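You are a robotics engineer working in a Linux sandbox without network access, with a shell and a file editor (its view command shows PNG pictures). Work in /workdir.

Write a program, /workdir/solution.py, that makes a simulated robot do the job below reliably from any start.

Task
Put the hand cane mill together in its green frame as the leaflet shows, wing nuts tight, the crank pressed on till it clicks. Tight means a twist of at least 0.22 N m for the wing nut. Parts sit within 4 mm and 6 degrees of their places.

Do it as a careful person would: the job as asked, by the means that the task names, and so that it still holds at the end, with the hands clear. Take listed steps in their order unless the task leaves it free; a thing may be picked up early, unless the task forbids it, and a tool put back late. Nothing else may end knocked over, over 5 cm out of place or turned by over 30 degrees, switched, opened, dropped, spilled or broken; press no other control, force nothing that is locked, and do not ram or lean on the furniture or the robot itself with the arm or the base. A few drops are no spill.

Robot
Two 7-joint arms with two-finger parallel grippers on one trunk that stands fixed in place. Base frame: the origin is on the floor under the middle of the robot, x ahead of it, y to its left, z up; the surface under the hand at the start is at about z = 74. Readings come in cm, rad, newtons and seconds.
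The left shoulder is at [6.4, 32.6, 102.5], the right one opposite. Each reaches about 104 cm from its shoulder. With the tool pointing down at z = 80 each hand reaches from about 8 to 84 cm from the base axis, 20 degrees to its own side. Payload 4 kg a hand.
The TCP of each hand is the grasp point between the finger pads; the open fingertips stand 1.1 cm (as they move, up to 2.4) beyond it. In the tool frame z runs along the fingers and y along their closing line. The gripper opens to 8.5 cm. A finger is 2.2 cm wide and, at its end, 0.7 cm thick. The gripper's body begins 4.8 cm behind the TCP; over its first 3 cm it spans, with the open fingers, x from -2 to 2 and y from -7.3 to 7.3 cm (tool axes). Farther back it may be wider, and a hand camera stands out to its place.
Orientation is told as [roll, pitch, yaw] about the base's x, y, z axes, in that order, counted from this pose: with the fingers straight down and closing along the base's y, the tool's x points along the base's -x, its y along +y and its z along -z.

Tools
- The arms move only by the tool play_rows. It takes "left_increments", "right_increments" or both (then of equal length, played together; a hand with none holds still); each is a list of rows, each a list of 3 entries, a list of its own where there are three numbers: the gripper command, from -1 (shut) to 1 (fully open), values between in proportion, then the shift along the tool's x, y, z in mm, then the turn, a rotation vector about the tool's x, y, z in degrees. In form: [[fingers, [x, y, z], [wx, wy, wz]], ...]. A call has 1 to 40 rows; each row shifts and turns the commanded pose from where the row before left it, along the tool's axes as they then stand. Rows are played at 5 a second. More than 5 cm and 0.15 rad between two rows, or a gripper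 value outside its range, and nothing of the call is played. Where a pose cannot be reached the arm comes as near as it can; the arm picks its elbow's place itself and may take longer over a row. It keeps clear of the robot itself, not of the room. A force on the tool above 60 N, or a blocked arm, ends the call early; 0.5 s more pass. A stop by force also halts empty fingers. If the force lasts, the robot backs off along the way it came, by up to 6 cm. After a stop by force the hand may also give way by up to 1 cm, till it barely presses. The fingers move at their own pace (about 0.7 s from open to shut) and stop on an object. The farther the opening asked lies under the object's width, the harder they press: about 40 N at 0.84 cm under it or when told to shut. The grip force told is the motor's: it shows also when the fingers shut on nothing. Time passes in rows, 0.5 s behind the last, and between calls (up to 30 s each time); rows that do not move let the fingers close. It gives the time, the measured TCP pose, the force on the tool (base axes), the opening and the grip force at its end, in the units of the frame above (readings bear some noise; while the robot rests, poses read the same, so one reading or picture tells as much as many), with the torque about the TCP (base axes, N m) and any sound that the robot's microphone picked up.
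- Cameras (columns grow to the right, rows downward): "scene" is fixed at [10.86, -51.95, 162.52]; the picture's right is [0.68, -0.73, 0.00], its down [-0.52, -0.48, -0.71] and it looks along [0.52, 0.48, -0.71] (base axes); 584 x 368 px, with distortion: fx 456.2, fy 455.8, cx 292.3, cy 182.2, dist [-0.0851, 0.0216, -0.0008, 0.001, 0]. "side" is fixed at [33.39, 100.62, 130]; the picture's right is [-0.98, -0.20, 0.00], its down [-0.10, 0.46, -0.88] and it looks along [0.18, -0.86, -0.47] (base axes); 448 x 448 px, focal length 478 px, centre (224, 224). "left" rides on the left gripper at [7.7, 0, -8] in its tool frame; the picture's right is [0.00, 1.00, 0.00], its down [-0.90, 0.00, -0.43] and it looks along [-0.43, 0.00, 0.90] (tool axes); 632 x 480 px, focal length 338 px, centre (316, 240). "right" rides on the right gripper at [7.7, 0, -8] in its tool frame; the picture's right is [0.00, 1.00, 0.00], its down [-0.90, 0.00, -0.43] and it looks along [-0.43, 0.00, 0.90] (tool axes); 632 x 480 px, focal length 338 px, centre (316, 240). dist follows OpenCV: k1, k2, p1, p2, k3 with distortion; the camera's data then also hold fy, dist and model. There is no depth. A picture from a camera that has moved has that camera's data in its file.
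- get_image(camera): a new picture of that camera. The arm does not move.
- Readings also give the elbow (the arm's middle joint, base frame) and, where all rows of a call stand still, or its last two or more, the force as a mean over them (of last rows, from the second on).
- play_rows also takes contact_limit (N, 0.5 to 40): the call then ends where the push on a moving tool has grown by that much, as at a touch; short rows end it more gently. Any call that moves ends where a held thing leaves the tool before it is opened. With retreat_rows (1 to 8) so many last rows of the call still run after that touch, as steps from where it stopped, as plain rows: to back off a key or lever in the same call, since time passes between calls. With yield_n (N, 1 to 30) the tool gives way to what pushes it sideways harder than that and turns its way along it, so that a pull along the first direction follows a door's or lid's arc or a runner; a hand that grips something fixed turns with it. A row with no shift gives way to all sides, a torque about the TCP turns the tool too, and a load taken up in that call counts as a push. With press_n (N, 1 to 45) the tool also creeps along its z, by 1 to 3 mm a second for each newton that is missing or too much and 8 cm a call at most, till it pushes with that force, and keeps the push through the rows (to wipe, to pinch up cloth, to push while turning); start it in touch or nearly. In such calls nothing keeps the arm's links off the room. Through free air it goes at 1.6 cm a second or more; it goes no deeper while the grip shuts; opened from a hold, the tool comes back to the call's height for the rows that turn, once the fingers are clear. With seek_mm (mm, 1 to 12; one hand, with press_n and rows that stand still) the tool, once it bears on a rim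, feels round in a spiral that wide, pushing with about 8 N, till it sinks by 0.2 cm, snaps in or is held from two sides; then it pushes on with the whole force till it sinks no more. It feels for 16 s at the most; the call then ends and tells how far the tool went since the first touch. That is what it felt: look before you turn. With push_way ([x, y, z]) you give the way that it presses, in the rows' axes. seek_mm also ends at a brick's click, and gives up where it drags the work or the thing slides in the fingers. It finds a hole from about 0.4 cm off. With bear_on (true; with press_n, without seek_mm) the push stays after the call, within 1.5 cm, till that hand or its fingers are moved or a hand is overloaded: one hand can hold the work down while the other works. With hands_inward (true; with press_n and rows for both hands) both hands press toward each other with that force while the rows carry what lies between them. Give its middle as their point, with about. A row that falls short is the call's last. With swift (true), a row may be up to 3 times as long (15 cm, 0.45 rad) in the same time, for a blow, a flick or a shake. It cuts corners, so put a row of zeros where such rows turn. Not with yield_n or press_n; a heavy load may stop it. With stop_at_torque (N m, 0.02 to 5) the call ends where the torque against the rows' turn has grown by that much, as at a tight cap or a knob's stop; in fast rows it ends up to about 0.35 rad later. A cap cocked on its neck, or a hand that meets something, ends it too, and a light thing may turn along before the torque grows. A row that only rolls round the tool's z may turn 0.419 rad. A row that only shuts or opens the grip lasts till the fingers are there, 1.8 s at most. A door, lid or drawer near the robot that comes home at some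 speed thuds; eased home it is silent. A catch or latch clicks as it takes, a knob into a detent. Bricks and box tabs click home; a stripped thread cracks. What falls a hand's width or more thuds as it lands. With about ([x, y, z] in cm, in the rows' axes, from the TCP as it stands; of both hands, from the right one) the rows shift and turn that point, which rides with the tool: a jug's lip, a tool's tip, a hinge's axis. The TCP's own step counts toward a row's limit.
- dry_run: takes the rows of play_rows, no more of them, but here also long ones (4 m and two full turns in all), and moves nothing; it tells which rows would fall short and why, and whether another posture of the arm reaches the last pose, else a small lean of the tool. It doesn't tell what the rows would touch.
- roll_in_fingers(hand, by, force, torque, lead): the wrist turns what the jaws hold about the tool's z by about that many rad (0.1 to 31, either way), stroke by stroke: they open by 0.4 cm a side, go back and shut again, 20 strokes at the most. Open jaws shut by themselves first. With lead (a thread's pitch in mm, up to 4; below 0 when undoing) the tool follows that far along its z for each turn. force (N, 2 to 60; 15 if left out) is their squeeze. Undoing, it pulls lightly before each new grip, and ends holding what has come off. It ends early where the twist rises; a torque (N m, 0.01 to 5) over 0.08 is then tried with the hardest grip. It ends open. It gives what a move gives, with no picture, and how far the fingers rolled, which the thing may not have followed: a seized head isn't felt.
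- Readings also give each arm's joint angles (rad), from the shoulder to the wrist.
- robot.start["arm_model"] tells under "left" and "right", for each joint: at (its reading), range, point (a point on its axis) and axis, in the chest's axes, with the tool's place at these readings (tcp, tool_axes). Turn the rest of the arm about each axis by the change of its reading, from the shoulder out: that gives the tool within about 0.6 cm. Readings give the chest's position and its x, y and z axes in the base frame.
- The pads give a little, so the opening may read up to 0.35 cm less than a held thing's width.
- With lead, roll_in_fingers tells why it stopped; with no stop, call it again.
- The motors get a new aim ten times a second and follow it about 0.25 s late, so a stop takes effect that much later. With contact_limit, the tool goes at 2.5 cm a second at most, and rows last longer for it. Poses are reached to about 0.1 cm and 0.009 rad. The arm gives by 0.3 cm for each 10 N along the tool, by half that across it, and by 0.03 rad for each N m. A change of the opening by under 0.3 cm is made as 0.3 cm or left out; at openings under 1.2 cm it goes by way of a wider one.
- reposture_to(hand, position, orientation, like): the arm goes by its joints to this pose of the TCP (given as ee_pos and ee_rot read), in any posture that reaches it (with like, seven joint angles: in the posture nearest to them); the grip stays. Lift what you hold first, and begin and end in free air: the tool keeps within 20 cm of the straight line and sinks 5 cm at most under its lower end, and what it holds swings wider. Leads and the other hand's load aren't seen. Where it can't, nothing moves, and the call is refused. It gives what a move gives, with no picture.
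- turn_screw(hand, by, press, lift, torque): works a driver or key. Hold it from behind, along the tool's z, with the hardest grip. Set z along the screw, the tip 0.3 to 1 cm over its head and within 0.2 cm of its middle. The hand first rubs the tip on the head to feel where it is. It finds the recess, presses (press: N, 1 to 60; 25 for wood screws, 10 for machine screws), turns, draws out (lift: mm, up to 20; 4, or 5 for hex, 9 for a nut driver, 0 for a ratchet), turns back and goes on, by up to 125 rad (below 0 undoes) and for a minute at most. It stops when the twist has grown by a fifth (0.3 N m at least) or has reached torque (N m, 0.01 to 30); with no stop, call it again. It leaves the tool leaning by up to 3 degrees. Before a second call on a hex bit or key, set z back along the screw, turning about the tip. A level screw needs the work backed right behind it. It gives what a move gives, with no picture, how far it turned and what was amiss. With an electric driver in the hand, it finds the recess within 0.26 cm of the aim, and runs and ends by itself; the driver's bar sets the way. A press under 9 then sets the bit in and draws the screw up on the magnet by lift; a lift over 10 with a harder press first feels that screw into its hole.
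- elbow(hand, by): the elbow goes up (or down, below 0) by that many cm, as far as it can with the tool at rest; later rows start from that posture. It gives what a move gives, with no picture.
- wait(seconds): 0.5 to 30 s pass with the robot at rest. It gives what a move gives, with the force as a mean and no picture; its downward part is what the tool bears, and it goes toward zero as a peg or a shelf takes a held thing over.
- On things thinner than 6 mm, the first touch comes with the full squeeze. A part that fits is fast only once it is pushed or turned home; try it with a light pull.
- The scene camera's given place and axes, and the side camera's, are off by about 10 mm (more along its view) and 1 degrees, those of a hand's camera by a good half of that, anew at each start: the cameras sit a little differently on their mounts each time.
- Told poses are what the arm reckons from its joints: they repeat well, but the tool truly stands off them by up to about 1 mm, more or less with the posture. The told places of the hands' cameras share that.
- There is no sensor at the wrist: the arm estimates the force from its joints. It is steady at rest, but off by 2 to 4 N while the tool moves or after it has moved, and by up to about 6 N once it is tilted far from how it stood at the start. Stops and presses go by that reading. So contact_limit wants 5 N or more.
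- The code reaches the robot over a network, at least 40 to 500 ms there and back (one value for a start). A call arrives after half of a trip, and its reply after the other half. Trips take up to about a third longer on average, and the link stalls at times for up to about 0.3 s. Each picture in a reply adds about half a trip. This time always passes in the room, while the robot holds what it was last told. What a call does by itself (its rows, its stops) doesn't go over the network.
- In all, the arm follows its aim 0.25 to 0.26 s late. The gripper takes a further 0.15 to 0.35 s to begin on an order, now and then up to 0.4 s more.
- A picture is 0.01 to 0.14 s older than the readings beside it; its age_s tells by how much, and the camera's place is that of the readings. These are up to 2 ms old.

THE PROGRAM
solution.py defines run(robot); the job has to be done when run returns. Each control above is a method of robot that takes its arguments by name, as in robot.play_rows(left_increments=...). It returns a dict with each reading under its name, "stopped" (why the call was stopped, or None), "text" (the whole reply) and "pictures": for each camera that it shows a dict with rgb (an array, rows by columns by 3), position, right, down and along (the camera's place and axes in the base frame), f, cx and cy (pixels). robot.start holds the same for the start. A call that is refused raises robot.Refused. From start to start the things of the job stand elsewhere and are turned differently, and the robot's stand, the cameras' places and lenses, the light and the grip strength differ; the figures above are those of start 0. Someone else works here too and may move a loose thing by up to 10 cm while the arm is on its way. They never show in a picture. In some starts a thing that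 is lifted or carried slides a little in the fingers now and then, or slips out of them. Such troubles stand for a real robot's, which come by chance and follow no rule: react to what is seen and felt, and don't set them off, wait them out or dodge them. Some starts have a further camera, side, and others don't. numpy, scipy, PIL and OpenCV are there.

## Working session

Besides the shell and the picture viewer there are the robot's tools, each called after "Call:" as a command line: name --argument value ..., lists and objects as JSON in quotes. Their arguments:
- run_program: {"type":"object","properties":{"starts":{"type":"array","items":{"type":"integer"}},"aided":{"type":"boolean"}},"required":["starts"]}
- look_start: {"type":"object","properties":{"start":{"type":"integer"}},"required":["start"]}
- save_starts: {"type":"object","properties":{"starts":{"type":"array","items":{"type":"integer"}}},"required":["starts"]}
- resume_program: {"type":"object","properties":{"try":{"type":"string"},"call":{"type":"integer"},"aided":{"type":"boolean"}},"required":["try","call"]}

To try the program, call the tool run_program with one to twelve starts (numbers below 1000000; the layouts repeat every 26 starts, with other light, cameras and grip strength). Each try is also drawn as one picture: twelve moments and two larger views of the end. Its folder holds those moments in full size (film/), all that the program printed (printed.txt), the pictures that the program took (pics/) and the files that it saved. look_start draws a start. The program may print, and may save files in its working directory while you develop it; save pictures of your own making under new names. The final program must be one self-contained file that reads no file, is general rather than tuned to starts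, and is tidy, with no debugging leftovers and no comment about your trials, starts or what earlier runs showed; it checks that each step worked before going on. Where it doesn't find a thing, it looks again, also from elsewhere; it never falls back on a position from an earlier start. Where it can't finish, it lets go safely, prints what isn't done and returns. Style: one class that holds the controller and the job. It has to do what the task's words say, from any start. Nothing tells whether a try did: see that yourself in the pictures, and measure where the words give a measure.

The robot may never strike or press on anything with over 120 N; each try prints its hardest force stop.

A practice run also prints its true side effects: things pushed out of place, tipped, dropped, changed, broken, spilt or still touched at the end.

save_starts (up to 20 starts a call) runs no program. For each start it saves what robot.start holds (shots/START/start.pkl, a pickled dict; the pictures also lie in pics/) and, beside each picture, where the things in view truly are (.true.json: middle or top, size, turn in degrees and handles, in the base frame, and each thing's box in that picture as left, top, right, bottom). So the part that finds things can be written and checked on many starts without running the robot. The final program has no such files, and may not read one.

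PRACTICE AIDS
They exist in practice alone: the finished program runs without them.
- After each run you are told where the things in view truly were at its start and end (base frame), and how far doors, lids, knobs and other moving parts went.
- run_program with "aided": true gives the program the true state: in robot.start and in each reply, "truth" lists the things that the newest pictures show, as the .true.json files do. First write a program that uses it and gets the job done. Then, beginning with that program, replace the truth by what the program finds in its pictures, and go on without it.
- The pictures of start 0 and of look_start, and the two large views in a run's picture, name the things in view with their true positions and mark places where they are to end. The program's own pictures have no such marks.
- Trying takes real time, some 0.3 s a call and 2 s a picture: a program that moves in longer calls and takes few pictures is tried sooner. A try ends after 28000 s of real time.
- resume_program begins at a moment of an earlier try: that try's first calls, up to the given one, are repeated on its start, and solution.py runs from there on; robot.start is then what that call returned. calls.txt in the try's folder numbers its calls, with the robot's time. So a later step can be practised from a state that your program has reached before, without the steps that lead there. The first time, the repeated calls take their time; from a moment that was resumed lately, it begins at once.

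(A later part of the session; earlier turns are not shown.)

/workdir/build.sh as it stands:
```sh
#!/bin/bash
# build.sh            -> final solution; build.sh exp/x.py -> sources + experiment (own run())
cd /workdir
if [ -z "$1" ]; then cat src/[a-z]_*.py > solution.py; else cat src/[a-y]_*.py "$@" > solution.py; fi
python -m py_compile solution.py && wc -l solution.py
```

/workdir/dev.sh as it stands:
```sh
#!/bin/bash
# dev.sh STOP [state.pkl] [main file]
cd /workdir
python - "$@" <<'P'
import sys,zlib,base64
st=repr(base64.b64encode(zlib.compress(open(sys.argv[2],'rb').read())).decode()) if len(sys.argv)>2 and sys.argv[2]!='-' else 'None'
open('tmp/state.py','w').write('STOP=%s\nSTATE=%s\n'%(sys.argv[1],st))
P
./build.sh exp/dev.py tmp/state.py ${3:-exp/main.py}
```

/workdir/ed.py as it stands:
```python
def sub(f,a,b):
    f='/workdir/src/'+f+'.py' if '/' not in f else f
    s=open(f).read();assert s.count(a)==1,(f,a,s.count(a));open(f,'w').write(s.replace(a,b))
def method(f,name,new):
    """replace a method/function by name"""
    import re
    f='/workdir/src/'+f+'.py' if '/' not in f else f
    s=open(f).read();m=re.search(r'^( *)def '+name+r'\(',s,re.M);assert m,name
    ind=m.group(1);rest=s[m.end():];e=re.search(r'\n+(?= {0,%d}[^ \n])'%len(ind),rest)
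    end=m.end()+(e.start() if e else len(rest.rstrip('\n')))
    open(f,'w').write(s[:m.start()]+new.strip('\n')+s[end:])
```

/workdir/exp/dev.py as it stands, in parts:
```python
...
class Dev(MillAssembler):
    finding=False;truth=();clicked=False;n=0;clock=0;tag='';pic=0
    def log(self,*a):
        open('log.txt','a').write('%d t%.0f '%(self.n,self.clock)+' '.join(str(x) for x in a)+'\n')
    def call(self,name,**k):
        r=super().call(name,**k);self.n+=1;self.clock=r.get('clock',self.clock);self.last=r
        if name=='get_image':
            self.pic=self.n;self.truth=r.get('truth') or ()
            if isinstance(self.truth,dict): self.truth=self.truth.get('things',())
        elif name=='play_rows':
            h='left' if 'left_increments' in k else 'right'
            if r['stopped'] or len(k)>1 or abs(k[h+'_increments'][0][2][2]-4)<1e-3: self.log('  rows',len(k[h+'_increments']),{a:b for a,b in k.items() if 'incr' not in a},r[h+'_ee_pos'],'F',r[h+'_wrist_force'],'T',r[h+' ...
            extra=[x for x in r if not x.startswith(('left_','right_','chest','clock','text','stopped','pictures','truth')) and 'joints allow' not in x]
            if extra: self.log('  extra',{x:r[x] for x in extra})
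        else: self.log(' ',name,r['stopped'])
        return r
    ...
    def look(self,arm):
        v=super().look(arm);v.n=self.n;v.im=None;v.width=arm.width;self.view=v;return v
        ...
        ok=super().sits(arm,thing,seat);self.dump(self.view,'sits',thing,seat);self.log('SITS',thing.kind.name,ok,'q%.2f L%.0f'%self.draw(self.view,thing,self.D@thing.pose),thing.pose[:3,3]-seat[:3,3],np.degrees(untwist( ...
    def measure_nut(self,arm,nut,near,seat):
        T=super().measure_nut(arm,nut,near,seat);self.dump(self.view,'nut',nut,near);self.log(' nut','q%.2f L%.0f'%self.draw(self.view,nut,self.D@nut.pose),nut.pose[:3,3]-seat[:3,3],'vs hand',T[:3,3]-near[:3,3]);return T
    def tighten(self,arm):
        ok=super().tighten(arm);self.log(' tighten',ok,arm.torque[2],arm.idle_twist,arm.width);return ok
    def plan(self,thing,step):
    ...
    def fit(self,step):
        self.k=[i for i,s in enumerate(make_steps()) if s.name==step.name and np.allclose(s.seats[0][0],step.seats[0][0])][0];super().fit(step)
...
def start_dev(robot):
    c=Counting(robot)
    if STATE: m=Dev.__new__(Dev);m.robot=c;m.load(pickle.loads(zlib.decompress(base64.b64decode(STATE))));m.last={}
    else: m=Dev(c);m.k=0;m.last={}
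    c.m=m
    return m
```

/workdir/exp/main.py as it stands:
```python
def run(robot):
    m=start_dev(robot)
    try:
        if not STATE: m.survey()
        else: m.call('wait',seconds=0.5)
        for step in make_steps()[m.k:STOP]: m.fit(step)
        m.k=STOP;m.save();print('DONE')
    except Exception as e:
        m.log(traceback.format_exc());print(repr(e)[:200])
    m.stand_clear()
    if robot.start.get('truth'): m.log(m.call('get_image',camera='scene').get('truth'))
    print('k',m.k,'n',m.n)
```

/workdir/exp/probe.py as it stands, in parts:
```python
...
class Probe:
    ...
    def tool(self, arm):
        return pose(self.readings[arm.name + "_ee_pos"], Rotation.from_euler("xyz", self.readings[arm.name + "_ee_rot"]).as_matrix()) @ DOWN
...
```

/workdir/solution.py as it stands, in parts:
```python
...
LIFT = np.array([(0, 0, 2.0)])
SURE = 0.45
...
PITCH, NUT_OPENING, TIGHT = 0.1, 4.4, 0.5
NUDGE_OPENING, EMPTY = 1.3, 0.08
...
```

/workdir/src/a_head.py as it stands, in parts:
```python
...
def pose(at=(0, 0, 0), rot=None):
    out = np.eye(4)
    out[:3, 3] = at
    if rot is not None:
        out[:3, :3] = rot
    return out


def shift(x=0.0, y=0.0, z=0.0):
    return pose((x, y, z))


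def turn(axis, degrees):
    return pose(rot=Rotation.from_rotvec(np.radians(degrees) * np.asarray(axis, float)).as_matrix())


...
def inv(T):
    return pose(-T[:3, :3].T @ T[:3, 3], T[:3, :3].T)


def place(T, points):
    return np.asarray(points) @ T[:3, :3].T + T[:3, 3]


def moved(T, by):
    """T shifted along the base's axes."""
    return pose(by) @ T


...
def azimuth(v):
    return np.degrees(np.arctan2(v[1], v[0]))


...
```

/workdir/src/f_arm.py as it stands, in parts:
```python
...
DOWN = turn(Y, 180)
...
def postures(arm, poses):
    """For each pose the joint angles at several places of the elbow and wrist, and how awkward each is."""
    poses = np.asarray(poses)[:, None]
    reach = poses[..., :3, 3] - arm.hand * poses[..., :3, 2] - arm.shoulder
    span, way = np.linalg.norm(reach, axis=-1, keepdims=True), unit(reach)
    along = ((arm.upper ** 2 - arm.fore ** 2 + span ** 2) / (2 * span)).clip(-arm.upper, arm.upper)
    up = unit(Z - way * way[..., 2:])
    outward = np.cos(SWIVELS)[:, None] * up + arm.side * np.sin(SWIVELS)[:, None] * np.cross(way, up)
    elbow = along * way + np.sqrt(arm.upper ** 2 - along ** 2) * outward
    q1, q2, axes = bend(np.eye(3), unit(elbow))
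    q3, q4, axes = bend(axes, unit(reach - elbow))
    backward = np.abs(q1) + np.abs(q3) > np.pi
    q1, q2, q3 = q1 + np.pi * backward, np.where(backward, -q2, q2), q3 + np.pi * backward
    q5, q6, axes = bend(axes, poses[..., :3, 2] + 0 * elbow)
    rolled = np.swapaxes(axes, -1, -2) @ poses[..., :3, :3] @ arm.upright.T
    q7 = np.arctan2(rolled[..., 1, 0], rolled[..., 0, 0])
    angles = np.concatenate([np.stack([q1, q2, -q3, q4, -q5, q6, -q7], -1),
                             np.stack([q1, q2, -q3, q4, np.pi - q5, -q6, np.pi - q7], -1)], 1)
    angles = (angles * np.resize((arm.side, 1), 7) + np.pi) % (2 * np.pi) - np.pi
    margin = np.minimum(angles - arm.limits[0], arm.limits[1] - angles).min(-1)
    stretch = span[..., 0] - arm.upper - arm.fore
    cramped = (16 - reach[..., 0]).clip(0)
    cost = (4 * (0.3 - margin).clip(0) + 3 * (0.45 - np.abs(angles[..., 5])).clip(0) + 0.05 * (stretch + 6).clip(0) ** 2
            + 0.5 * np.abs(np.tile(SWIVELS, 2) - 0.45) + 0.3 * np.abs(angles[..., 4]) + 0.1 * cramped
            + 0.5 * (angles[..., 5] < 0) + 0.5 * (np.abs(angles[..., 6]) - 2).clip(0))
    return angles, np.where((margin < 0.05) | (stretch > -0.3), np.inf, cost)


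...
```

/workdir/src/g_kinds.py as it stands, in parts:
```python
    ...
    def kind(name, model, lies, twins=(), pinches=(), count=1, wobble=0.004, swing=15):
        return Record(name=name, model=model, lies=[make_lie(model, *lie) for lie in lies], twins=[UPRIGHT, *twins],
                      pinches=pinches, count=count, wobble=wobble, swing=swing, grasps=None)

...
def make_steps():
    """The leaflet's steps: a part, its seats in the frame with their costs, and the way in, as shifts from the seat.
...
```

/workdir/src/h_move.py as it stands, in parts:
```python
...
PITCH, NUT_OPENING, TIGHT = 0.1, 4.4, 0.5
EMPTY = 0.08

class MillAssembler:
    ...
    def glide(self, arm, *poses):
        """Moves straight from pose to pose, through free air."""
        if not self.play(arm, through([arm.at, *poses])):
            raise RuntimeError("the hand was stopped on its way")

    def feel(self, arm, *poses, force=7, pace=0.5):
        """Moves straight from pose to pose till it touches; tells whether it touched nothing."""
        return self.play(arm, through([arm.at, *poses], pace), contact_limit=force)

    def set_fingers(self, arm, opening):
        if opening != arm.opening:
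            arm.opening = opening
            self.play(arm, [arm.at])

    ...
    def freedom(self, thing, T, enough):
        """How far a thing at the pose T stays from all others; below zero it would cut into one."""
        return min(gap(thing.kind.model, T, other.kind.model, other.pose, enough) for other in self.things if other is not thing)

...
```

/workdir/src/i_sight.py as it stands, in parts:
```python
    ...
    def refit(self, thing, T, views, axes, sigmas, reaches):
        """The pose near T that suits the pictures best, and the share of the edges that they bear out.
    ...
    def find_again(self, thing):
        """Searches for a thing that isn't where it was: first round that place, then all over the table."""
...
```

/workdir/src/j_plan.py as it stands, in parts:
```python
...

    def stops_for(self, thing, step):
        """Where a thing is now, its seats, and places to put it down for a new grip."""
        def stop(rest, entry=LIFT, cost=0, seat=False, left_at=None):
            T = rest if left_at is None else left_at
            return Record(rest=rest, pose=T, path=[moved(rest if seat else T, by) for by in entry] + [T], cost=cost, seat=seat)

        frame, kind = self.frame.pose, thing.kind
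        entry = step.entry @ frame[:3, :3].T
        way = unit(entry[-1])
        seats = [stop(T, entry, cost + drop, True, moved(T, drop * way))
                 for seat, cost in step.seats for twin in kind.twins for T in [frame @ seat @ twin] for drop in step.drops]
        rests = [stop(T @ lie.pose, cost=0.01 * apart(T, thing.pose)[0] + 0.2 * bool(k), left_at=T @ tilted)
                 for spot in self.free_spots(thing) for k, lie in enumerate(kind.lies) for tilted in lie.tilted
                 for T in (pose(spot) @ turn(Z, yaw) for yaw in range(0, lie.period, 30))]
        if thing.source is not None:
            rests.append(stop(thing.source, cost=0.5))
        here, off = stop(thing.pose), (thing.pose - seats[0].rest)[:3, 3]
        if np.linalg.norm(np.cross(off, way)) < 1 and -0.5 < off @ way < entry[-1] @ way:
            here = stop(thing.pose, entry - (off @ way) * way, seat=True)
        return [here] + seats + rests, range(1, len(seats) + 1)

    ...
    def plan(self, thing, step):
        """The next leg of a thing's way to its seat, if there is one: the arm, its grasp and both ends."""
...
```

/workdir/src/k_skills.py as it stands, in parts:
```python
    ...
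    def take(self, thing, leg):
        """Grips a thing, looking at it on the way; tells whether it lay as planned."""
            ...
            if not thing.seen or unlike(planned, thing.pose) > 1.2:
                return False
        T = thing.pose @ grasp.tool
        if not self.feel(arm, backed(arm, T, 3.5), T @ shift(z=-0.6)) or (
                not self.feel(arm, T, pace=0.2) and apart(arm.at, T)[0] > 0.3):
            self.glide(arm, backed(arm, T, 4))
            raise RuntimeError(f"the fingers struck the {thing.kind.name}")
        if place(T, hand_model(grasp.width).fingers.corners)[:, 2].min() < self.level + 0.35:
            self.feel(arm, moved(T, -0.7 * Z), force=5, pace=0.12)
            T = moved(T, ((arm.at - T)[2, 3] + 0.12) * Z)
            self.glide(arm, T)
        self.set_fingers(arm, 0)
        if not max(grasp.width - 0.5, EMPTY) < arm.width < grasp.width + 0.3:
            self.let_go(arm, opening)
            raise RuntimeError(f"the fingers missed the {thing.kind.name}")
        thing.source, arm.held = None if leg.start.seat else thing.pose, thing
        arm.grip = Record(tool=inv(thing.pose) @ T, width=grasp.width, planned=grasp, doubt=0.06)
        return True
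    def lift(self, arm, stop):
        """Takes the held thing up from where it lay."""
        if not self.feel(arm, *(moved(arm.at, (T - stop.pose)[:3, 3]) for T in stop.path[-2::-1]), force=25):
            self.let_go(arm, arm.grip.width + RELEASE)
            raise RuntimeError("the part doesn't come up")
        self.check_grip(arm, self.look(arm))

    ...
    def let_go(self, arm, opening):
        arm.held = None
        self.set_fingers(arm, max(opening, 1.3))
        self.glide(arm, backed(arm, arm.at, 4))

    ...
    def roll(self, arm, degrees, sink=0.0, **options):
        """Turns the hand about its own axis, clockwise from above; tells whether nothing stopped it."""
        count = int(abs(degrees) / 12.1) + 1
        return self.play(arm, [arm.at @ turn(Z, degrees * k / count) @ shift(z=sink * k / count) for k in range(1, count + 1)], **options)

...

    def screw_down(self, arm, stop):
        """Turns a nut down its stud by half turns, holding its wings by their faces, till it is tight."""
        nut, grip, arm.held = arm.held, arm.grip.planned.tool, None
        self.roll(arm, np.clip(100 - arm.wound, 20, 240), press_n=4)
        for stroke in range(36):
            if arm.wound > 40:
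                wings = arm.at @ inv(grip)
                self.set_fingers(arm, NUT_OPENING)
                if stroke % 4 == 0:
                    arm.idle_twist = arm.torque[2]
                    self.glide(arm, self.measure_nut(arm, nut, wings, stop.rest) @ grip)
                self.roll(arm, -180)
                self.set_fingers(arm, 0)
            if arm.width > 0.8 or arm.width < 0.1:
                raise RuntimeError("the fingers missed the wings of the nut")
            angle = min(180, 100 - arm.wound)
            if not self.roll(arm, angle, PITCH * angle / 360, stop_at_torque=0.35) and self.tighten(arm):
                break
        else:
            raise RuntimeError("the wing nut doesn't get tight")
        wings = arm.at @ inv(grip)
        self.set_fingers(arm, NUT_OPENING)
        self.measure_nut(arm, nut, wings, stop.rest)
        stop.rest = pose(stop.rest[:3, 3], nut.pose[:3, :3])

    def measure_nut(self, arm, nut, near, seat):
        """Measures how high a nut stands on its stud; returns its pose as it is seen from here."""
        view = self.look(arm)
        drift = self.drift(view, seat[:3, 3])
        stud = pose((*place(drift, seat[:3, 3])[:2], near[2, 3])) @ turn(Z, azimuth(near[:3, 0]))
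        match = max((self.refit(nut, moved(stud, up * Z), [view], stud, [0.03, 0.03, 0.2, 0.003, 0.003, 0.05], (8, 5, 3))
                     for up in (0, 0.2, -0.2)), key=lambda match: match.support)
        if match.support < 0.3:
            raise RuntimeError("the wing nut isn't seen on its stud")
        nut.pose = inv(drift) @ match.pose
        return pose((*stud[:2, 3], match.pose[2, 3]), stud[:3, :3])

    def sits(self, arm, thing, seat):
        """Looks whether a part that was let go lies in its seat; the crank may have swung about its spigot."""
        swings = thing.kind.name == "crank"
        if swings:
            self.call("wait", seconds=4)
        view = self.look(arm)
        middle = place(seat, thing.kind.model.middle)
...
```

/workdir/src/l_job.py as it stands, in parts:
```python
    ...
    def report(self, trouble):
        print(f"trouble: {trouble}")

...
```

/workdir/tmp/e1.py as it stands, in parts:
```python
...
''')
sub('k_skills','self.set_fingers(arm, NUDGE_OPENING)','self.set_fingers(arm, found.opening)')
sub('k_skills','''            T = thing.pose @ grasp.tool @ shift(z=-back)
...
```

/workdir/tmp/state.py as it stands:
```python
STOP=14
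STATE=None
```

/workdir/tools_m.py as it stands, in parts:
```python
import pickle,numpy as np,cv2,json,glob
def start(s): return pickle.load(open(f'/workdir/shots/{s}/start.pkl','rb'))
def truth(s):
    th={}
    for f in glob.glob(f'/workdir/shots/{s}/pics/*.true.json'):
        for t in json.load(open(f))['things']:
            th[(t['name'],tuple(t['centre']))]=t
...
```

Call:
look_start --start 16

```text
clock: 0.0
left_ee_pos: [36.55, 8.78, 116.01]
left_ee_rot: [0.0, 0.0, 0.002]
left_wrist_force: [0.0, 0.0, 0.0]
left_wrist_torque: [0.0, 0.0, 0.0]
left_gripper_width: 8.52
left_grip_force: 0.0
left_joint angles: [0.501, 0.194, -0.215, 1.281, 0.04, 1.672, 2.433]
left_elbow: [13.19, 29.7, 143.79]
right_ee_pos: [36.72, -27.73, 116.94]
right_ee_rot: [0.0, 0.0, 0.0]
right_wrist_force: [0.0, 0.0, 0.0]
right_wrist_torque: [0.0, 0.0, 0.0]
right_gripper_width: 8.52
right_grip_force: 0.1
right_joint angles: [1.984, -0.424, 1.223, 1.494, 0.408, 1.782, 2.442]
right_elbow: [13.59, -48.01, 141.08]
chest position: [0.01, -0.01, 102.49]
chest axes: [[1.0, 0.0004, 0.0], [-0.0004, 1.0, 0.0], [0.0, 0.0, 1.0]]
pictures: runs/027_start16/pics/000_scene.png, runs/027_start16/pics/000_right.png, runs/027_start16/pics/000_left.png, runs/027_start16/pics/000_side.png
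```

View /workdir/runs/027_start16/pics/000_side.png

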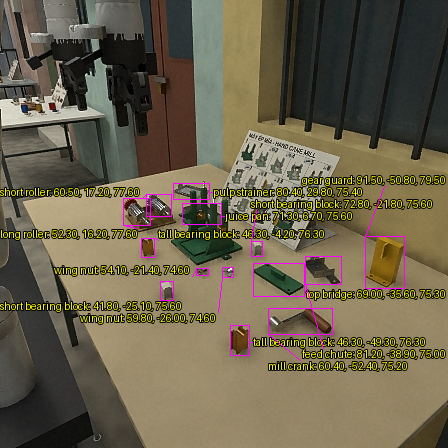

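```bash
cd /workdir && cat > tmp/e2.py <<'P'
from ed import *
sub('f_arm','+ 0.5 * (angles[..., 5] < 0)','+ 1.5 * (angles[..., 5] < 0)')
sub('j_plan','''    def stops_for(self''','''    def way_up(self, thing):
        """Shifts that take a thing up from where it lies, and out from under what stands close by."""
        def room(aside):
            return min(self.freedom(thing, moved(thing.pose, aside + up * Z), 0.7) for up in (0.6, 2, 4, 6)) - 0.15 * aside.any()

        aside = max([0 * X] + [1.5 * place(turn(Z, heading), X) for heading in range(0, 360, 45)], key=room)
        return aside + np.outer((2, 0.6), Z) if aside.any() else LIFT

    def stops_for(self''')
sub('j_plan','here, off = stop(thing.pose), (thing','here, off = stop(thing.pose, self.way_up(thing)), (thing')
method('k_skills','tighten','''
    def tighten(self, arm, idle):
        """Turns a nut on in small steps; tells whether the twist rose well over its idle reading."""
        twists = [0]
        while arm.width > EMPTY and len(twists) < 10:
            self.roll(arm, 4)
            twists.append(arm.torque[2] - idle)
            if np.mean(twists[-2:]) > TIGHT or arm.width > 0.55 and twists[-1] > 0.6 * TIGHT:
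                return True
        return False
''')
method('k_skills','screw_down','''
    def screw_down(self, arm, stop):
        """Turns a nut down its stud by half turns, holding its wings by their faces, till it is tight."""
        nut, arm.held = arm.held, None
        grip = pose(arm.grip.planned.tool[2, 3] * Z, DOWN[:3, :3])
        idle, tight = [0], False
        for stroke in range(40):
            angle = np.clip(100 - arm.wound, 20, 240)
            if EMPTY < arm.width < 0.8:
                if self.roll(arm, angle, PITCH * angle / 360, stop_at_torque=0.35, **({} if stroke else {"press_n": 4})):
                    idle.append(arm.torque[2])
                else:
                    tight = self.tighten(arm, np.mean(idle))
            self.set_fingers(arm, NUT_OPENING)
            if arm.wound > 40 and not tight:
                self.roll(arm, -180)
            wings = self.measure_nut(arm, nut, arm.at @ inv(grip), stop.rest)
            if tight and (nut.pose - stop.rest)[2, 3] < 0.3:
                stop.rest = pose(stop.rest[:3, 3], nut.pose[:3, :3])
                return
            if tight:
                raise RuntimeError("the wing nut jams on its stud")
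            self.glide(arm, wings @ grip)
            self.set_fingers(arm, 0)
        raise RuntimeError("the wing nut doesn't get tight")
''')
method('k_skills','measure_nut','''
    def measure_nut(self, arm, nut, near, seat):
        """Measures how a nut stands on its stud; returns its pose as it is seen from here."""
        view = self.look(arm)
        drift = self.drift(view, seat[:3, 3])
        stud = place(drift, seat[:3, 3])
        for yaws, ups in (((0,), (0, 0.2, -0.2)), (range(-80, 100, 20), (0, 0.4, -0.4))):
            guesses = (shift(*stud[:2], near[2, 3] + up) @ turn(Z, azimuth(near[:3, 0]) + yaw) for yaw in yaws for up in ups)
            match = max((self.refit(nut, T, [view], T, [0.03, 0.03, 0.2, 0.003, 0.003, 0.1], (8, 5, 3)) for T in guesses),
                        key=lambda match: match.support)
            if match.support > SURE:
                break
        if match.support < 0.35:
            nut.seen = False
            raise RuntimeError("the wing nut isn't seen on its stud")
        nut.pose = inv(drift) @ match.pose
        return shift(*stud[:2], match.pose[2, 3]) @ turn(Z, azimuth(match.pose[:3, 0]))
''')
sub('exp/dev.py',"""    def tighten(self,arm):
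        ok=super().tighten(arm);self.log(' tighten',ok,arm.torque[2],arm.idle_twist,arm.width);return ok""","""    def tighten(self,arm,idle):
        ok=super().tighten(arm,idle);self.log(' tighten',ok,arm.torque[2],idle,arm.width);return ok""")
sub('exp/dev.py',"if r['stopped'] or len(k)>1 or","if self.verbose or r['stopped'] or len(k)>1 or")
sub('exp/dev.py',"finding=False;truth","verbose=False;setbacks=[];aim=None;finding=False;truth")
open('exp/nutv.py','w').write('''
def run(robot):
    m=start_dev(robot);m.call('wait',seconds=0.5)
    sd=m.screw_down
    def screw(arm,stop):
        m.verbose=True;nut=arm.held;sd(arm,stop)
        m.log('RETRY');m.set_fingers(arm,0)
        for i in range(8): m.roll(arm,3)
        m.verbose=False;m.set_fingers(arm,NUT_OPENING)
    m.screw_down=screw
    try: m.fit(make_steps()[10])
    except Exception as e: m.log(traceback.format_exc());print(repr(e)[:200])
''')
P
python -c "exec(open('tmp/e2.py').read())" && ./dev.sh 11 runs/014_start0/s0277.pkl exp/nutv.py
```

```text
1672 solution.py
```

Call:
resume_program --try "014_start0" --call 277

```text
start 0: the program ran to its end; ended at 698 s after 157 calls; force stops 0; side effects: none; picture: runs/028_start0/film.png
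truly, at the start (base frame, cm): juice pan middle [69.0, 30.2, 75.6], turned -62.0 degrees; pulp strainer middle [63.7, 50.7, 75.4], turned -47.0 degrees; short roller middle [52.9, 31.6, 77.6], turned -157.0 degrees; long roller middle [46.0, 27.1, 77.6], turned -157.0 degrees; tall bearing block middle [44.8, 4.9, 76.3], turned -50.0 degrees; short bearing block middle [51.4, 2.9, 75.6], turned -178.0 degrees; tall bearing block middle [68.4, -9.4, 76.3], turned -86.0 degrees; short bearing block middle [77.4, -39.2, 75.6], turned 34.0 degrees; gear guard middle [83.6, -30.3, 79.5], turned -138.0 degrees; top bridge middle [50.4, -11.4, 75.3], turned 53.0 degrees; feed chute middle [87.5, -20.9, 75.0], turned 174.0 degrees; wing nut middle [68.8, -36.8, 74.6], turned -76.0 degrees; wing nut middle [55.9, -27.5, 74.6], turned 33.0 degrees; mill crank middle [72.0, -28.1, 75.2], turned 1.0 degrees; roller rest middle [49.4, 29.2, 75.9], turned -67.0 degrees
truly, at the end (base frame, cm): juice pan middle [62.8, 10.0, 76.6], turned -90.0 degrees; pulp strainer middle [62.8, 9.9, 78.6], turned -90.0 degrees; short roller middle [64.0, 10.8, 82.5], turned -180.0 degrees; long roller middle [64.0, 9.5, 87.1], turned 180.0 degrees; gear guard middle [64.0, 19.1, 84.7], turned -90.0 degrees; top bridge middle [64.1, 10.1, 91.8], turned -90.0 degrees; feed chute middle [87.5, -20.9, 75.0], turned 174.0 degrees; wing nut middle [68.8, -36.8, 74.6], turned -76.0 degrees; wing nut middle [65.9, 15.6, 92.3], turned -60.0 degrees; mill crank middle [72.0, -28.1, 75.2], turned 1.0 degrees; roller rest middle [49.5, 29.2, 75.9], turned -67.0 degrees; leaflet middle [94.6, 6.1, 87.3], turned -93.0 degrees
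292 the fingers missed the wing nut
```

```bash
cd /workdir && grep -v "drift\|off seat" runs/028_start0/log.txt | cut -c1-165 | sed 's/{.contact_limit.: \([0-9]*\)}/cl\1/; s/{.stop_at_torque.: 0.35}/sat/' | awk 'NR<=30 || /press_n/ {print; next} {a[NR]=$0} END{for(i=62;i<=82;i++)print a[i]; for(i=NR-38;i<=NR;i++)print a[i]}'
```

```text
278 t449   wait None
278 t449 STATE step 10
278 t449 PLAN wing nut right  w3.4 cost11.2 legs2 lean2@-167 cam-59 -> lean66@-48 cam-64 [43.84  9.28 74.5 ] cpu0.9
280 t455  route left True [ 56.    52.   102.02] err [0.1  0.23] cpu0.1 6s [-0.42  0.39 -0.08  1.49  0.04  1.   -0.01]
282 t458  route right True [ 56.48 -27.86  85.58] err [0.06 0.46] cpu0.0 3s [ 0.38  0.7   0.46  1.55 -0.34  1.   -0.85]
283 t458  place wing nut True q0.66 L314 [ 55.87 -27.54  74.65] d [-0.02 -0.01 -0.03] [ 0.07 -0.35  0.06]
284 t461   rows 10 cl7 [56.36, -27.9, 80.65] F [1.6, 1.3, 1.0] T 0.22 w 4.64 
285 t461  place wing nut True q0.66 L419 [ 55.88 -27.51  74.66] d [ 0.02  0.01 -0.02] [0.3  0.55 1.68]
286 t463   rows 8 cl7 [56.19, -27.99, 77.26] F [3.6, 0.1, 0.5] T 0.27 w 4.64 
287 t465   rows 4 cl7 [56.13, -27.88, 76.69] F [1.8, 0.6, 0.4] T 0.15 w 4.64 
288 t467   rows 7 cl5 [56.2, -27.88, 76.08] F [1.8, 1.7, 4.3] T 0.17 w 4.68 
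292 t473 TROUBLE the fingers missed the wing nut ['File "solution.py", line 1514, in fit', 'ile "solution.py", line 1638, in advance', 'ile "solution.py", line 1461,
293 t474   wait None
293 t474 STATE step 10
293 t474 PLAN wing nut right  w3.4 cost14.0 legs2 lean1@122 cam-59 -> lean66@-48 cam-64 [43.84  9.28 74.5 ] cpu0.6
295 t476  route right True [ 56.2  -28.05  85.59] err [0.11 0.18] cpu0.0 2s [ 0.36  0.68  0.44  1.58 -0.35  0.96 -0.83]
296 t476  place wing nut False q0.01 L315 [ 55.88 -27.51  74.66] d [0. 0. 0.] [0. 0. 0.]
296 t476 STATE step 10
296 t476 FIND wing nut
298 t480  route right True [ 52.53 -27.88  92.57] err [0.15 0.2 ] cpu0.0 4s [ 0.2   0.28  0.12  2.08 -0.13  0.35  0.13]
300 t482  find wing nut 1 q0.58 [ 54.53 -25.42  75.07] [-0.  0.  1.] []
302 t486  route right True [ 50.19 -32.66  91.24] err [0.13 0.27] cpu0.0 4s [ 0.23  0.26  0.33  2.18 -0.52  0.33 -0.58]
303 t486  find wing nut 2 q0.61 [ 54.46 -25.45  75.05] [-0.  0.  1.] []
303 t486 PLAN wing nut right  w0.3 cost7.3 legs2 lean0@-81 cam-37 -> lean0@0 cam-60 [ 47.   -15.    74.02] cpu0.5
305 t489  route right True [ 54.46 -25.44  86.84] err [0.14 0.15] cpu0.0 4s [ 0.37  0.63  0.34  1.62 -0.24  0.94 -0.59]
306 t489  place wing nut True q0.61 L265 [ 54.54 -25.46  75.07] d [-0.08 -0.04  0.02] [-0.02 -0.03  0.39]
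307 t492   rows 10 cl7 [54.6, -25.52, 81.91] F [2.1, 1.0, 0.2] T 0.28 w 1.48 
308 t492  place wing nut True q0.70 L331 [ 54.55 -25.44  75.07] d [ 0.01 -0.02  0.  ] [ 0.01 -0.02 -0.28]
309 t495   rows 8 cl7 [54.6, -25.45, 78.49] F [2.2, 0.4, 0.8] T 0.18 w 1.48 
310 t496   rows 4 cl7 [54.49, -25.36, 77.89] F [0.6, 1.9, -0.2] T 0.2 w 1.48 
344 t543   rows 11 {'stop_at_torque': 0.35, 'press_n': 4} [65.88, 15.56, 95.7] F [2.6, -0.9, 4.2] T 0.06 w 0.31 
346 t548   rows 15 {} [65.79, 15.63, 95.57] F [0.4, 1.0, 1.8] T 0.08 w 4.41 
347 t548  nut q0.69 L432 [ 0.02 -0.01  0.71] vs hand [ 0.07 -0.07  0.21]
348 t550   rows 1 {} [65.9, 15.63, 95.6] F [-0.2, 0.2, 0.6] T 0.07 w 4.41 
349 t552   rows 1 {} [65.91, 15.61, 95.61] F [0.2, 0.5, 0.3] T 0.11 w 0.31 
350 t555   rows 15 sat [65.89, 15.59, 95.57] F [-2.1, -1.0, 0.5] T 0.11 w 0.31 
351 t557   rows 1 {} [65.93, 15.63, 95.63] F [0.1, 0.1, 0.6] T 0.12 w 4.41 
352 t560   rows 15 {} [65.92, 15.61, 95.7] F [0.4, -0.1, -0.3] T -0.01 w 4.41 
353 t560  nut q0.75 L426 [ 0.02 -0.    0.67] vs hand [-0.02 -0.04 -0.01]
354 t561   rows 1 {} [65.92, 15.61, 95.65] F [0.3, 0.2, -0.4] T -0.02 w 4.41 
355 t563   rows 1 {} [65.92, 15.61, 95.72] F [-0.4, 0.3, 2.3] T 0.04 w 0.31 
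356 t567   rows 15 sat [65.92, 15.61, 95.67] F [1.1, -0.3, 0.2] T 0.06 w 0.31 
357 t568   rows 1 {} [65.91, 15.64, 95.63] F [0.5, 0.1, 0.0] T 0.07 w 4.41 
358 t572   rows 15 {} [65.92, 15.59, 95.62] F [1.0, 1.1, 0.6] T -0.02 w 4.41 
359 t572  nut q0.72 L428 [ 0.02 -0.    0.64] vs hand [-0.02  0.    0.05]
360 t573   rows 1 {} [65.79, 15.66, 95.58] F [0.9, 0.7, -0.3] T -0.03 w 4.41 
361 t574   rows 1 {} [65.9, 15.66, 95.6] F [2.5, 0.0, 0.6] T -0.06 w 0.31 
362 t578   rows 15 sat [65.87, 15.58, 95.55] F [0.7, -3.1, 1.4] T 0.07 w 0.31 
363 t579   rows 1 {} [65.88, 15.7, 95.67] F [0.1, 0.9, 0.9] T -0.03 w 4.41 
364 t583   rows 15 {} [65.89, 15.65, 95.7] F [0.6, -0.7, 0.0] T 0.01 w 4.41 
365 t583  nut q0.72 L423 [ 0.02 -0.    0.59] vs hand [ 0.01 -0.11 -0.08]
366 t584   rows 1 {} [65.91, 15.64, 95.51] F [0.7, -0.4, -0.3] T 0.01 w 4.41 
396 t641   rows 1 {} [65.9, 15.59, 95.19] F [1.0, 0.1, 0.5] T 0.06 w 4.41 
397 t643   rows 1 {} [65.89, 15.6, 95.23] F [2.3, -0.7, 1.2] T 0.02 w 0.31 
398 t646   rows 15 sat [65.9, 15.59, 95.18] F [-0.2, -0.6, 0.9] T 0.01 w 0.31 
399 t648   rows 1 {} [65.9, 15.6, 95.19] F [0.2, 0.1, 0.9] T 0.03 w 4.41 
400 t651   rows 15 {} [65.88, 15.58, 95.2] F [0.5, 0.9, 0.8] T -0.03 w 4.41 
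401 t651  nut q0.71 L410 [ 0.02 -0.    0.29] vs hand [ 0.03 -0.01  0.12]
402 t652   rows 1 {} [65.89, 15.61, 95.22] F [0.2, 1.0, 0.4] T -0.02 w 4.41 
403 t654   rows 1 {} [65.9, 15.61, 95.22] F [0.8, 0.7, 0.3] T -0.1 w 0.31 
404 t659   rows 15 sat [65.88, 15.58, 95.17] F [0.4, -1.6, 0.2] T 0.06 w 0.31 
405 t662   rows 1 {} [65.91, 15.59, 95.26] F [0.7, 1.0, 1.1] T 0.04 w 4.41 
406 t665   rows 15 {} [65.94, 15.63, 95.24] F [0.9, 2.4, 0.2] T -0.03 w 4.41 
407 t665  nut q0.72 L404 [ 0.02 -0.    0.26] vs hand [-0.03 -0.06  0.06]
408 t666   rows 1 {} [65.78, 15.64, 95.26] F [1.9, 2.0, 0.5] T 0.0 w 4.41 
409 t668   rows 1 {} [65.9, 15.61, 95.23] F [3.9, 1.2, 1.0] T 0.15 w 0.31 
410 t672   rows 15 sat [65.88, 15.58, 95.18] F [3.5, -2.1, 0.2] T 0.14 w 0.31 
411 t673   rows 1 {} [65.81, 15.67, 95.3] F [0.7, -0.3, -0.2] T 0.08 w 4.41 
412 t676   rows 15 {} [65.87, 15.59, 95.27] F [1.2, 0.3, 2.0] T 0.06 w 4.41 
413 t676  nut q0.68 L396 [ 0.02 -0.    0.17] vs hand [-0.   -0.03 -0.08]
414 t678   rows 1 {} [65.84, 15.66, 95.13] F [0.3, 0.7, 1.2] T 0.04 w 4.41 
415 t679   rows 1 {} [65.92, 15.67, 95.14] F [2.4, -0.2, 0.7] T 0.01 w 0.31 
416 t682   rows 15 sat [65.93, 15.6, 95.11] F [1.6, 0.3, 1.3] T -0.1 w 0.31 stopped in row 9 (left hand): the torque grew by the amount asked; t
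417 t682   rows 1 {} [65.92, 15.6, 95.11] F [0.8, -0.3, 1.4] T 0.47 w 0.35 
418 t683   rows 1 {} [65.92, 15.6, 95.11] F [0.5, 0.0, 0.1] T 0.5 w 0.35 
419 t684   rows 1 {} [65.92, 15.6, 95.11] F [-1.7, 0.7, 0.8] T 0.45 w 0.35 
420 t685   rows 1 {} [65.92, 15.59, 95.11] F [0.1, -0.8, 0.6] T 0.66 w 0.35 
420 t685  tighten True 0.66 0.04846153846153846 0.35
421 t686   rows 1 {} [65.92, 15.59, 95.11] F [-0.3, -0.3, 0.4] T -0.05 w 4.41 
422 t686  nut q0.70 L446 [-0.01 -0.01  0.05] vs hand [-0.02  0.01  0.05]
422 t686 RETRY
423 t688   rows 1 {} [65.92, 15.6, 95.1] F [-1.1, -0.6, 1.6] T 0.47 w 0.35 
424 t689   rows 1 {} [65.92, 15.6, 95.1] F [0.9, -0.6, 0.5] T 0.66 w 0.35 
425 t690   rows 1 {} [65.92, 15.6, 95.1] F [-0.3, 0.1, 0.8] T 0.75 w 0.39 
426 t691   rows 1 {} [65.92, 15.59, 95.1] F [-1.1, -0.8, 0.7] T 0.83 w 0.43 
427 t692   rows 1 {} [65.92, 15.59, 95.11] F [0.4, -0.7, 0.5] T 0.73 w 0.47 
428 t692   rows 1 {} [65.92, 15.59, 95.11] F [-1.1, -0.3, 1.2] T 0.78 w 0.51 
429 t693   rows 1 {} [65.92, 15.59, 95.11] F [0.3, -0.7, 1.6] T 0.82 w 0.55 
430 t694   rows 1 {} [65.92, 15.58, 95.11] F [0.1, -0.2, 0.2] T 0.87 w 0.59 
431 t695   rows 1 {} [65.92, 15.58, 95.11] F [-0.3, -0.2, 1.7] T 1.0 w 0.66 
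434 t698 SITS wing nut True q0.37 L336 [-0.02  0.01  0.01] [ 0.01 -0.   -0.  ]
```

```bash
cd /workdir && grep -h -A1 "rows . {'contact_limit': 5}" runs/02[2-8]_*/log.txt | grep -A1 "w 4\.[5-7]" | grep -v "^--" | cut -c1-130 | head -30; python - <<'P'
from ed import *
sub('k_skills','''            self.feel(arm, moved(T, -0.7 * Z), force=5, pace=0.12)
            T = moved(T, ((arm.at - T)[2, 3] + 0.12) * Z)''','''            self.feel(arm, moved(T, -1.2 * Z), force=5, pace=0.12)
            T = moved(T, ((arm.at - T)[2, 3] + SKIM) * Z)''')
sub('h_move','EMPTY = 0.08','EMPTY, SKIM = 0.08, 0.12')
open('exp/nutp.py','w').write('''
def run(robot):
    global SKIM
    m=start_dev(robot);m.call('wait',seconds=0.5);step=make_steps()[10];m.verbose=True
    nuts=[t for t in m.things if t.kind.name=='wing nut']
    for i in range(20):
        th=min(nuts,key=lambda t:t.pose[0,3]+100*(t.pose[2,2]>.5))
        if th.pose[2,2]>.5: break
        SKIM=(0.12,0.25,0.35,0.05)[i%4]
        try:
            if not th.seen: m.find_again(th)
            leg=m.plan(th,step)
            if leg.grasp.width<1: continue
            m.log('TRY',SKIM,th.pose[2,:3])
            if not m.take(th,leg): continue
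            arm=leg.arm;T=arm.at;m.lift(arm,leg.start)
            S=pose(T[:3,3])@turn(Z,(25 if i%8<4 else -25))@pose(rot=T[:3,:3])
            m.glide(arm,moved(S,0.5*Z));m.feel(arm,moved(S,-0.0*Z),force=5,pace=.15);m.let_go(arm,4.6)
        except RuntimeError as e: m.report(e);th.seen=False
''')
P
./dev.sh 11 runs/014_start0/s0277.pkl exp/nutp.py
```

```text
287 t465   rows 7 {'contact_limit': 5} [56.18, -27.93, 76.11] F [1.6, 0.2, 4.0] T 0.21 w 4.68 
291 t469  grip wing nut q0.71 L556 d [-0.06  0.03 -0.05] [-0.01 -0.01 -0.01] w 3.39
390 t672   rows 7 {'contact_limit': 5} [68.15, -36.97, 76.09] F [0.2, 2.3, 4.0] T 0.22 w 4.56 
394 t676  grip wing nut q0.61 L562 d [-0.01 -0.01 -0.  ] [ 0.02  0.03 -0.  ] w 3.35
296 t614   rows 7 {'contact_limit': 5} [52.01, -14.99, 76.13] F [2.2, -1.0, 2.3] T -0.15 w 4.64 
299 t618   rows 4 {'contact_limit': 25} [51.97, -14.97, 78.05] F [1.3, -0.7, -3.6] T -0.03 w 3.36 
419 t888   rows 7 {'contact_limit': 5} [58.89, -27.71, 76.15] F [1.0, -0.5, 2.3] T -0.1 w 4.6 
422 t892   rows 5 {'contact_limit': 25} [58.77, -27.74, 78.08] F [1.0, 0.8, -2.3] T -0.1 w 3.36 
298 t604   rows 7 {'contact_limit': 5} [63.51, -8.59, 76.19] F [-1.3, 1.3, -0.1] T 0.05 w 4.64 stopped in row 7 (right hand): the 
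301 t608   rows 4 {'contact_limit': 25} [63.55, -8.57, 78.32] F [-0.2, -1.4, -0.7] T -0.11 w 3.4 
426 t882   rows 6 {'contact_limit': 5} [78.3, -14.59, 76.24] F [-2.0, -1.1, 3.5] T 0.15 w 4.64 
429 t886   rows 4 {'contact_limit': 25} [78.27, -14.63, 78.02] F [2.0, 0.9, 0.4] T -0.02 w 3.37 
447 t922   rows 7 {'contact_limit': 5} [47.33, -17.91, 76.14] F [1.8, 1.3, 5.2] T -0.1 w 4.67 
450 t926   rows 5 {'contact_limit': 25} [47.29, -17.78, 78.05] F [1.6, 0.3, -0.3] T -0.18 w 3.4 
288 t467   rows 7 {'contact_limit': 5} [56.2, -27.88, 76.08] F [1.8, 1.7, 4.3] T 0.17 w 4.68 
292 t473 TROUBLE the fingers missed the wing nut ['File "solution.py", line 1514, in fit', 'ile "solution.py", line 1638, in advan
1679 solution.py
```

Call:
resume_program --try "014_start0" --call 277

```text
start 0: the program ran to its end; ended at 537 s after 60 calls; force stops 0; side effects: none; picture: runs/029_start0/film.png
truly, at the start (base frame, cm): juice pan middle [69.0, 30.2, 75.6], turned -62.0 degrees; pulp strainer middle [63.7, 50.7, 75.4], turned -47.0 degrees; short roller middle [52.9, 31.6, 77.6], turned -157.0 degrees; long roller middle [46.0, 27.1, 77.6], turned -157.0 degrees; tall bearing block middle [44.8, 4.9, 76.3], turned -50.0 degrees; short bearing block middle [51.4, 2.9, 75.6], turned -178.0 degrees; tall bearing block middle [68.4, -9.4, 76.3], turned -86.0 degrees; short bearing block middle [77.4, -39.2, 75.6], turned 34.0 degrees; gear guard middle [83.6, -30.3, 79.5], turned -138.0 degrees; top bridge middle [50.4, -11.4, 75.3], turned 53.0 degrees; feed chute middle [87.5, -20.9, 75.0], turned 174.0 degrees; wing nut middle [68.8, -36.8, 74.6], turned -76.0 degrees; wing nut middle [55.9, -27.5, 74.6], turned 33.0 degrees; mill crank middle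 [72.0, -28.1, 75.2], turned 1.0 degrees; roller rest middle [49.4, 29.2, 75.9], turned -67.0 degrees
truly, at the end (base frame, cm): juice pan middle [62.8, 10.0, 76.6], turned -90.0 degrees; pulp strainer middle [62.8, 9.9, 78.6], turned -90.0 degrees; short roller middle [64.0, 10.8, 82.5], turned -180.0 degrees; long roller middle [64.0, 9.5, 87.1], turned 180.0 degrees; tall bearing block middle [64.0, 4.4, 84.8], turned -90.0 degrees; short bearing block middle [64.0, 4.4, 88.8], turned 90.0 degrees; gear guard middle [64.0, 19.1, 84.7], turned -90.0 degrees; top bridge middle [64.1, 10.1, 91.8], turned -90.0 degrees; feed chute middle [87.5, -20.9, 75.0], turned 174.0 degrees; wing nut middle [71.0, -36.6, 75.0], turned -29.0 degrees; wing nut middle [53.5, -26.2, 75.0], turned 116.0 degrees; mill crank middle [72.0, -28.1, 75.2], turned 1.0 degrees; roller rest middle [49.5, 29.2, 75.9], turned -67.0 degrees
311 the fingers missed the wing nut
330 the fingers missed the wing nut
```

```bash
cd /workdir && grep -v "drift\|off seat\|route" runs/029_start0/log.txt | cut -c1-135 | sed 's/{.contact_limit.: \([0-9]*\)}/cl\1/' | grep -v "cl7" | head -60; python - <<'P'
from lab import *
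fs=sorted(glob.glob('runs/029_start0/o*.jpg'));print(fs)
P
```

```text
278 t449   wait None
278 t449 PLAN wing nut right  w3.4 cost11.2 legs2 lean2@-167 cam-59 -> lean66@-48 cam-64 [43.84  9.28 74.5 ] cpu0.9
278 t449 TRY 0.12 [-0.22  0.96 -0.18]
280 t455   rows 21 {} [55.96, 52.03, 102.08] F [0.3, -0.3, 0.6] T 0.05 w 1.72 
282 t458   rows 10 {} [56.55, -27.88, 85.61] F [3.2, 1.3, -0.9] T 0.08 w 6.83 
283 t458  place wing nut True q0.65 L313 [ 55.86 -27.54  74.65] d [-0.02 -0.01 -0.04] [ 0.1  -0.44  0.08]
285 t461  place wing nut True q0.67 L420 [ 55.87 -27.51  74.66] d [ 0.01  0.01 -0.02] [0.24 0.82 1.63]
288 t467   rows 11 cl5 [56.13, -27.98, 76.09] F [2.3, 1.2, 0.1] T 0.21 w 4.64 stopped in row 9 (right hand): the force
289 t468   rows 1 {} [56.05, -27.96, 76.22] F [2.0, -0.3, -1.1] T 0.04 w 4.64 
290 t470   rows 1 {} [56.15, -27.87, 76.3] F [0.2, 1.0, 1.8] T 0.16 w 3.31 
291 t471   rows 4 cl25 [56.06, -27.88, 78.2] F [2.6, 1.3, -2.7] T -0.07 w 3.31 
292 t471  grip wing nut q0.47 L533 d [0.01 0.03 0.01] [-0.02  0.03  0.02] w 3.31
293 t473   rows 5 {} [56.27, -27.93, 76.85] F [0.4, -0.9, 1.1] T 0.18 w 3.31 
294 t474   rows 4 cl5 [56.17, -27.89, 76.31] F [1.7, 0.7, 0.1] T 0.32 w 3.31 
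295 t476   rows 1 {} [56.17, -27.89, 76.3] F [2.5, 1.5, -1.8] T 0.33 w 4.64 
296 t477   rows 3 {} [56.12, -27.94, 80.33] F [3.1, 1.5, -4.2] T -0.02 w 4.64 
296 t477 PLAN wing nut right  w3.4 cost10.8 legs2 lean1@135 cam-34 -> lean66@-48 cam-64 [43.84  9.28 74.5 ] cpu0.6
296 t477 TRY 0.25 [-0.18  0.96 -0.19]
298 t479   rows 3 {} [56.36, -28.01, 85.74] F [1.5, -0.1, -2.1] T -0.08 w 4.64 
299 t479  place wing nut True q0.69 L295 [ 55.57 -27.94  74.66] d [-0.39 -0.17  0.03] [-0.16  3.23 21.14]
299 t479 PLAN wing nut right  w3.4 cost10.8 legs2 lean1@149 cam-31 -> lean66@-42 cam-26 [43.72  9.16 74.5 ] cpu0.6
299 t479 TRY 0.35 [ 0.19  0.96 -0.19]
301 t481   rows 1 {} [56.13, -28.33, 85.62] F [2.5, 1.1, -0.3] T -0.13 w 4.64 
302 t481  place wing nut True q0.68 L296 [ 55.54 -27.95  74.66] d [-0.03  0.   -0.02] [-0. -0. -0.]
304 t484  place wing nut True q0.68 L420 [ 55.55 -27.98  74.66] d [-0.02  0.01  0.03] [ 0.02  0.18 -0.03]
307 t490   rows 10 cl5 [55.95, -28.29, 76.13] F [2.2, 2.2, 1.2] T 0.14 w 4.64 stopped in row 8 (right hand): the force
308 t491   rows 1 {} [55.99, -28.15, 76.45] F [1.1, 0.9, -0.6] T 0.06 w 4.6 
309 t493   rows 1 {} [56.13, -28.21, 77.01] F [-0.6, -0.8, 9.4] T 0.27 w 1.29 
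310 t494   rows 1 {} [56.14, -28.18, 77.03] F [0.3, 1.2, 1.4] T 0.23 w 4.56 
311 t496   rows 3 {} [56.0, -28.22, 80.54] F [2.0, 3.0, -1.1] T 0.0 w 4.56 
311 t496 TROUBLE the fingers missed the wing nut ['File "solution.py", line 1675, in run', 'File "solution.py", line 1267, in take']
311 t496 FIND wing nut
313 t498   rows 9 {} [52.26, -28.29, 92.52] F [1.9, 1.4, -1.1] T -0.18 w 4.56 
314 t500   rows 1 {} [52.27, -28.29, 92.51] F [1.7, 1.6, -1.1] T -0.19 w 8.5 
315 t500  find wing nut 1 q0.56 [ 53.37 -26.2   75.07] [-0.  0.  1.] []
317 t504   rows 13 {} [49.88, -33.14, 91.3] F [1.3, 1.8, 1.8] T -0.06 w 8.5 
318 t504  find wing nut 2 q0.62 [ 53.35 -26.22  75.06] [-0. -0.  1.] []
318 t504 PLAN wing nut right  w0.3 cost7.3 legs2 lean0@-51 cam117 -> lean0@0 cam0 [ 47.   -15.    74.02] cpu0.5
318 t504 PLAN wing nut right  w3.4 cost11.4 legs2 lean4@21 cam-164 -> lean61@-43 cam-28 [43.72  9.16 74.5 ] cpu0.5
318 t504 TRY 0.12 [ 0.18  0.97 -0.15]
320 t510   rows 19 {} [67.68, -37.14, 85.67] F [2.4, 1.5, 0.5] T -0.05 w 8.5 
321 t510  place wing nut True q0.65 L298 [ 68.61 -36.76  74.66] d [-0.14  0.04  0.08] [ 2.64  1.32 -0.03]
323 t513  place wing nut True q0.63 L420 [ 68.57 -36.78  74.66] d [0.02 0.   0.04] [-0.11 -0.43  0.1 ]
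326 t520   rows 11 cl5 [67.93, -36.96, 76.19] F [2.4, 1.2, 0.6] T 0.15 w 4.64 stopped in row 9 (right hand): the force
327 t520   rows 1 {} [68.03, -36.95, 76.34] F [1.6, 3.4, -1.2] T -0.09 w 4.64 
328 t522   rows 1 {} [68.1, -36.72, 76.79] F [-1.3, 4.7, 8.0] T 0.12 w 1.36 
329 t524   rows 1 {} [68.09, -36.75, 76.81] F [0.1, 0.6, -0.9] T 0.08 w 4.56 
330 t525   rows 2 {} [67.6, -37.17, 80.23] F [3.1, 0.9, -1.3] T -0.1 w 4.56 
330 t525 TROUBLE the fingers missed the wing nut ['File "solution.py", line 1675, in run', 'File "solution.py", line 1267, in take']
330 t525 FIND wing nut
332 t531   rows 30 {} [65.19, -36.53, 92.62] F [1.9, 2.0, 0.7] T 0.16 w 4.56 
333 t533   rows 1 {} [65.19, -36.53, 92.62] F [1.8, 0.5, -0.1] T 0.14 w 8.5 
334 t533  find wing nut 1 q0.54 [ 70.87 -36.54  75.07] [-0. -0.  1.] []
336 t537   rows 14 {} [62.17, -40.91, 91.28] F [0.4, 1.5, 0.1] T 0.0 w 8.5 
337 t537  find wing nut 2 q0.61 [ 70.86 -36.57  75.06] [ 0. -0.  1.] []
337 t537 PLAN wing nut right  w0.3 cost7.6 legs2 lean0@71 cam-28 -> lean0@0 cam-60 [ 47.   -15.    74.02] cpu0.5
['runs/029_start0/o0283.jpg', 'runs/029_start0/o0285.jpg', 'runs/029_start0/o0292.jpg', 'runs/029_start0/o0299.jpg', 'runs/029_start0/o0302.jpg', 'runs/029_start0/o0304.jpg', 'runs/029_start0/o0315.jpg', 'runs/029_start0/o0318.jpg', 'runs/029_start0/o0321.jpg', 'runs/029_start0/o0323.jpg', 'runs/029_start0/o0334.jpg', 'runs/029_start0/o0337.jpg']
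```

```bash
cd /workdir && python - <<'P'
from ed import *
sub('k_skills','''        self.set_fingers(arm, 0)
        if not max(grasp''','''        if grasp.width > 1.5:
            self.set_fingers(arm, grasp.width - 0.25)
        self.set_fingers(arm, 0)
        if not max(grasp''')
s=open('exp/nutp.py').read()
s=s.replace("SKIM=(0.12,0.25,0.35,0.05)[i%4]","SKIM=(0.0,0.0,0.06,0.06,0.12,0.12,0.18,0.18,0.24,0.24,.3,.3)[j%12]").replace("    for i in range(20):","    j=0\n    for i in range(16):").replace("            if not m.take(th,leg): continue\n","            if not m.take(th,leg): continue\n            j+=1\n")
s=s.replace("    nuts=","""    sf=m.set_fingers
    def set_fingers(arm,o):
        sf(arm,o)
        if o<3.5: v=m.look(arm);cv2.imwrite('c%04d.jpg'%m.n,cv2.resize(v.rgb[230:400,200:430,::-1],None,fx=2,fy=2,interpolation=cv2.INTER_CUBIC))
    m.set_fingers=set_fingers
    nuts=""")
open('exp/nutp.py','w').write(s)
P
./dev.sh 11 runs/014_start0/s0277.pkl exp/nutp.py
```

```text
1688 solution.py
```

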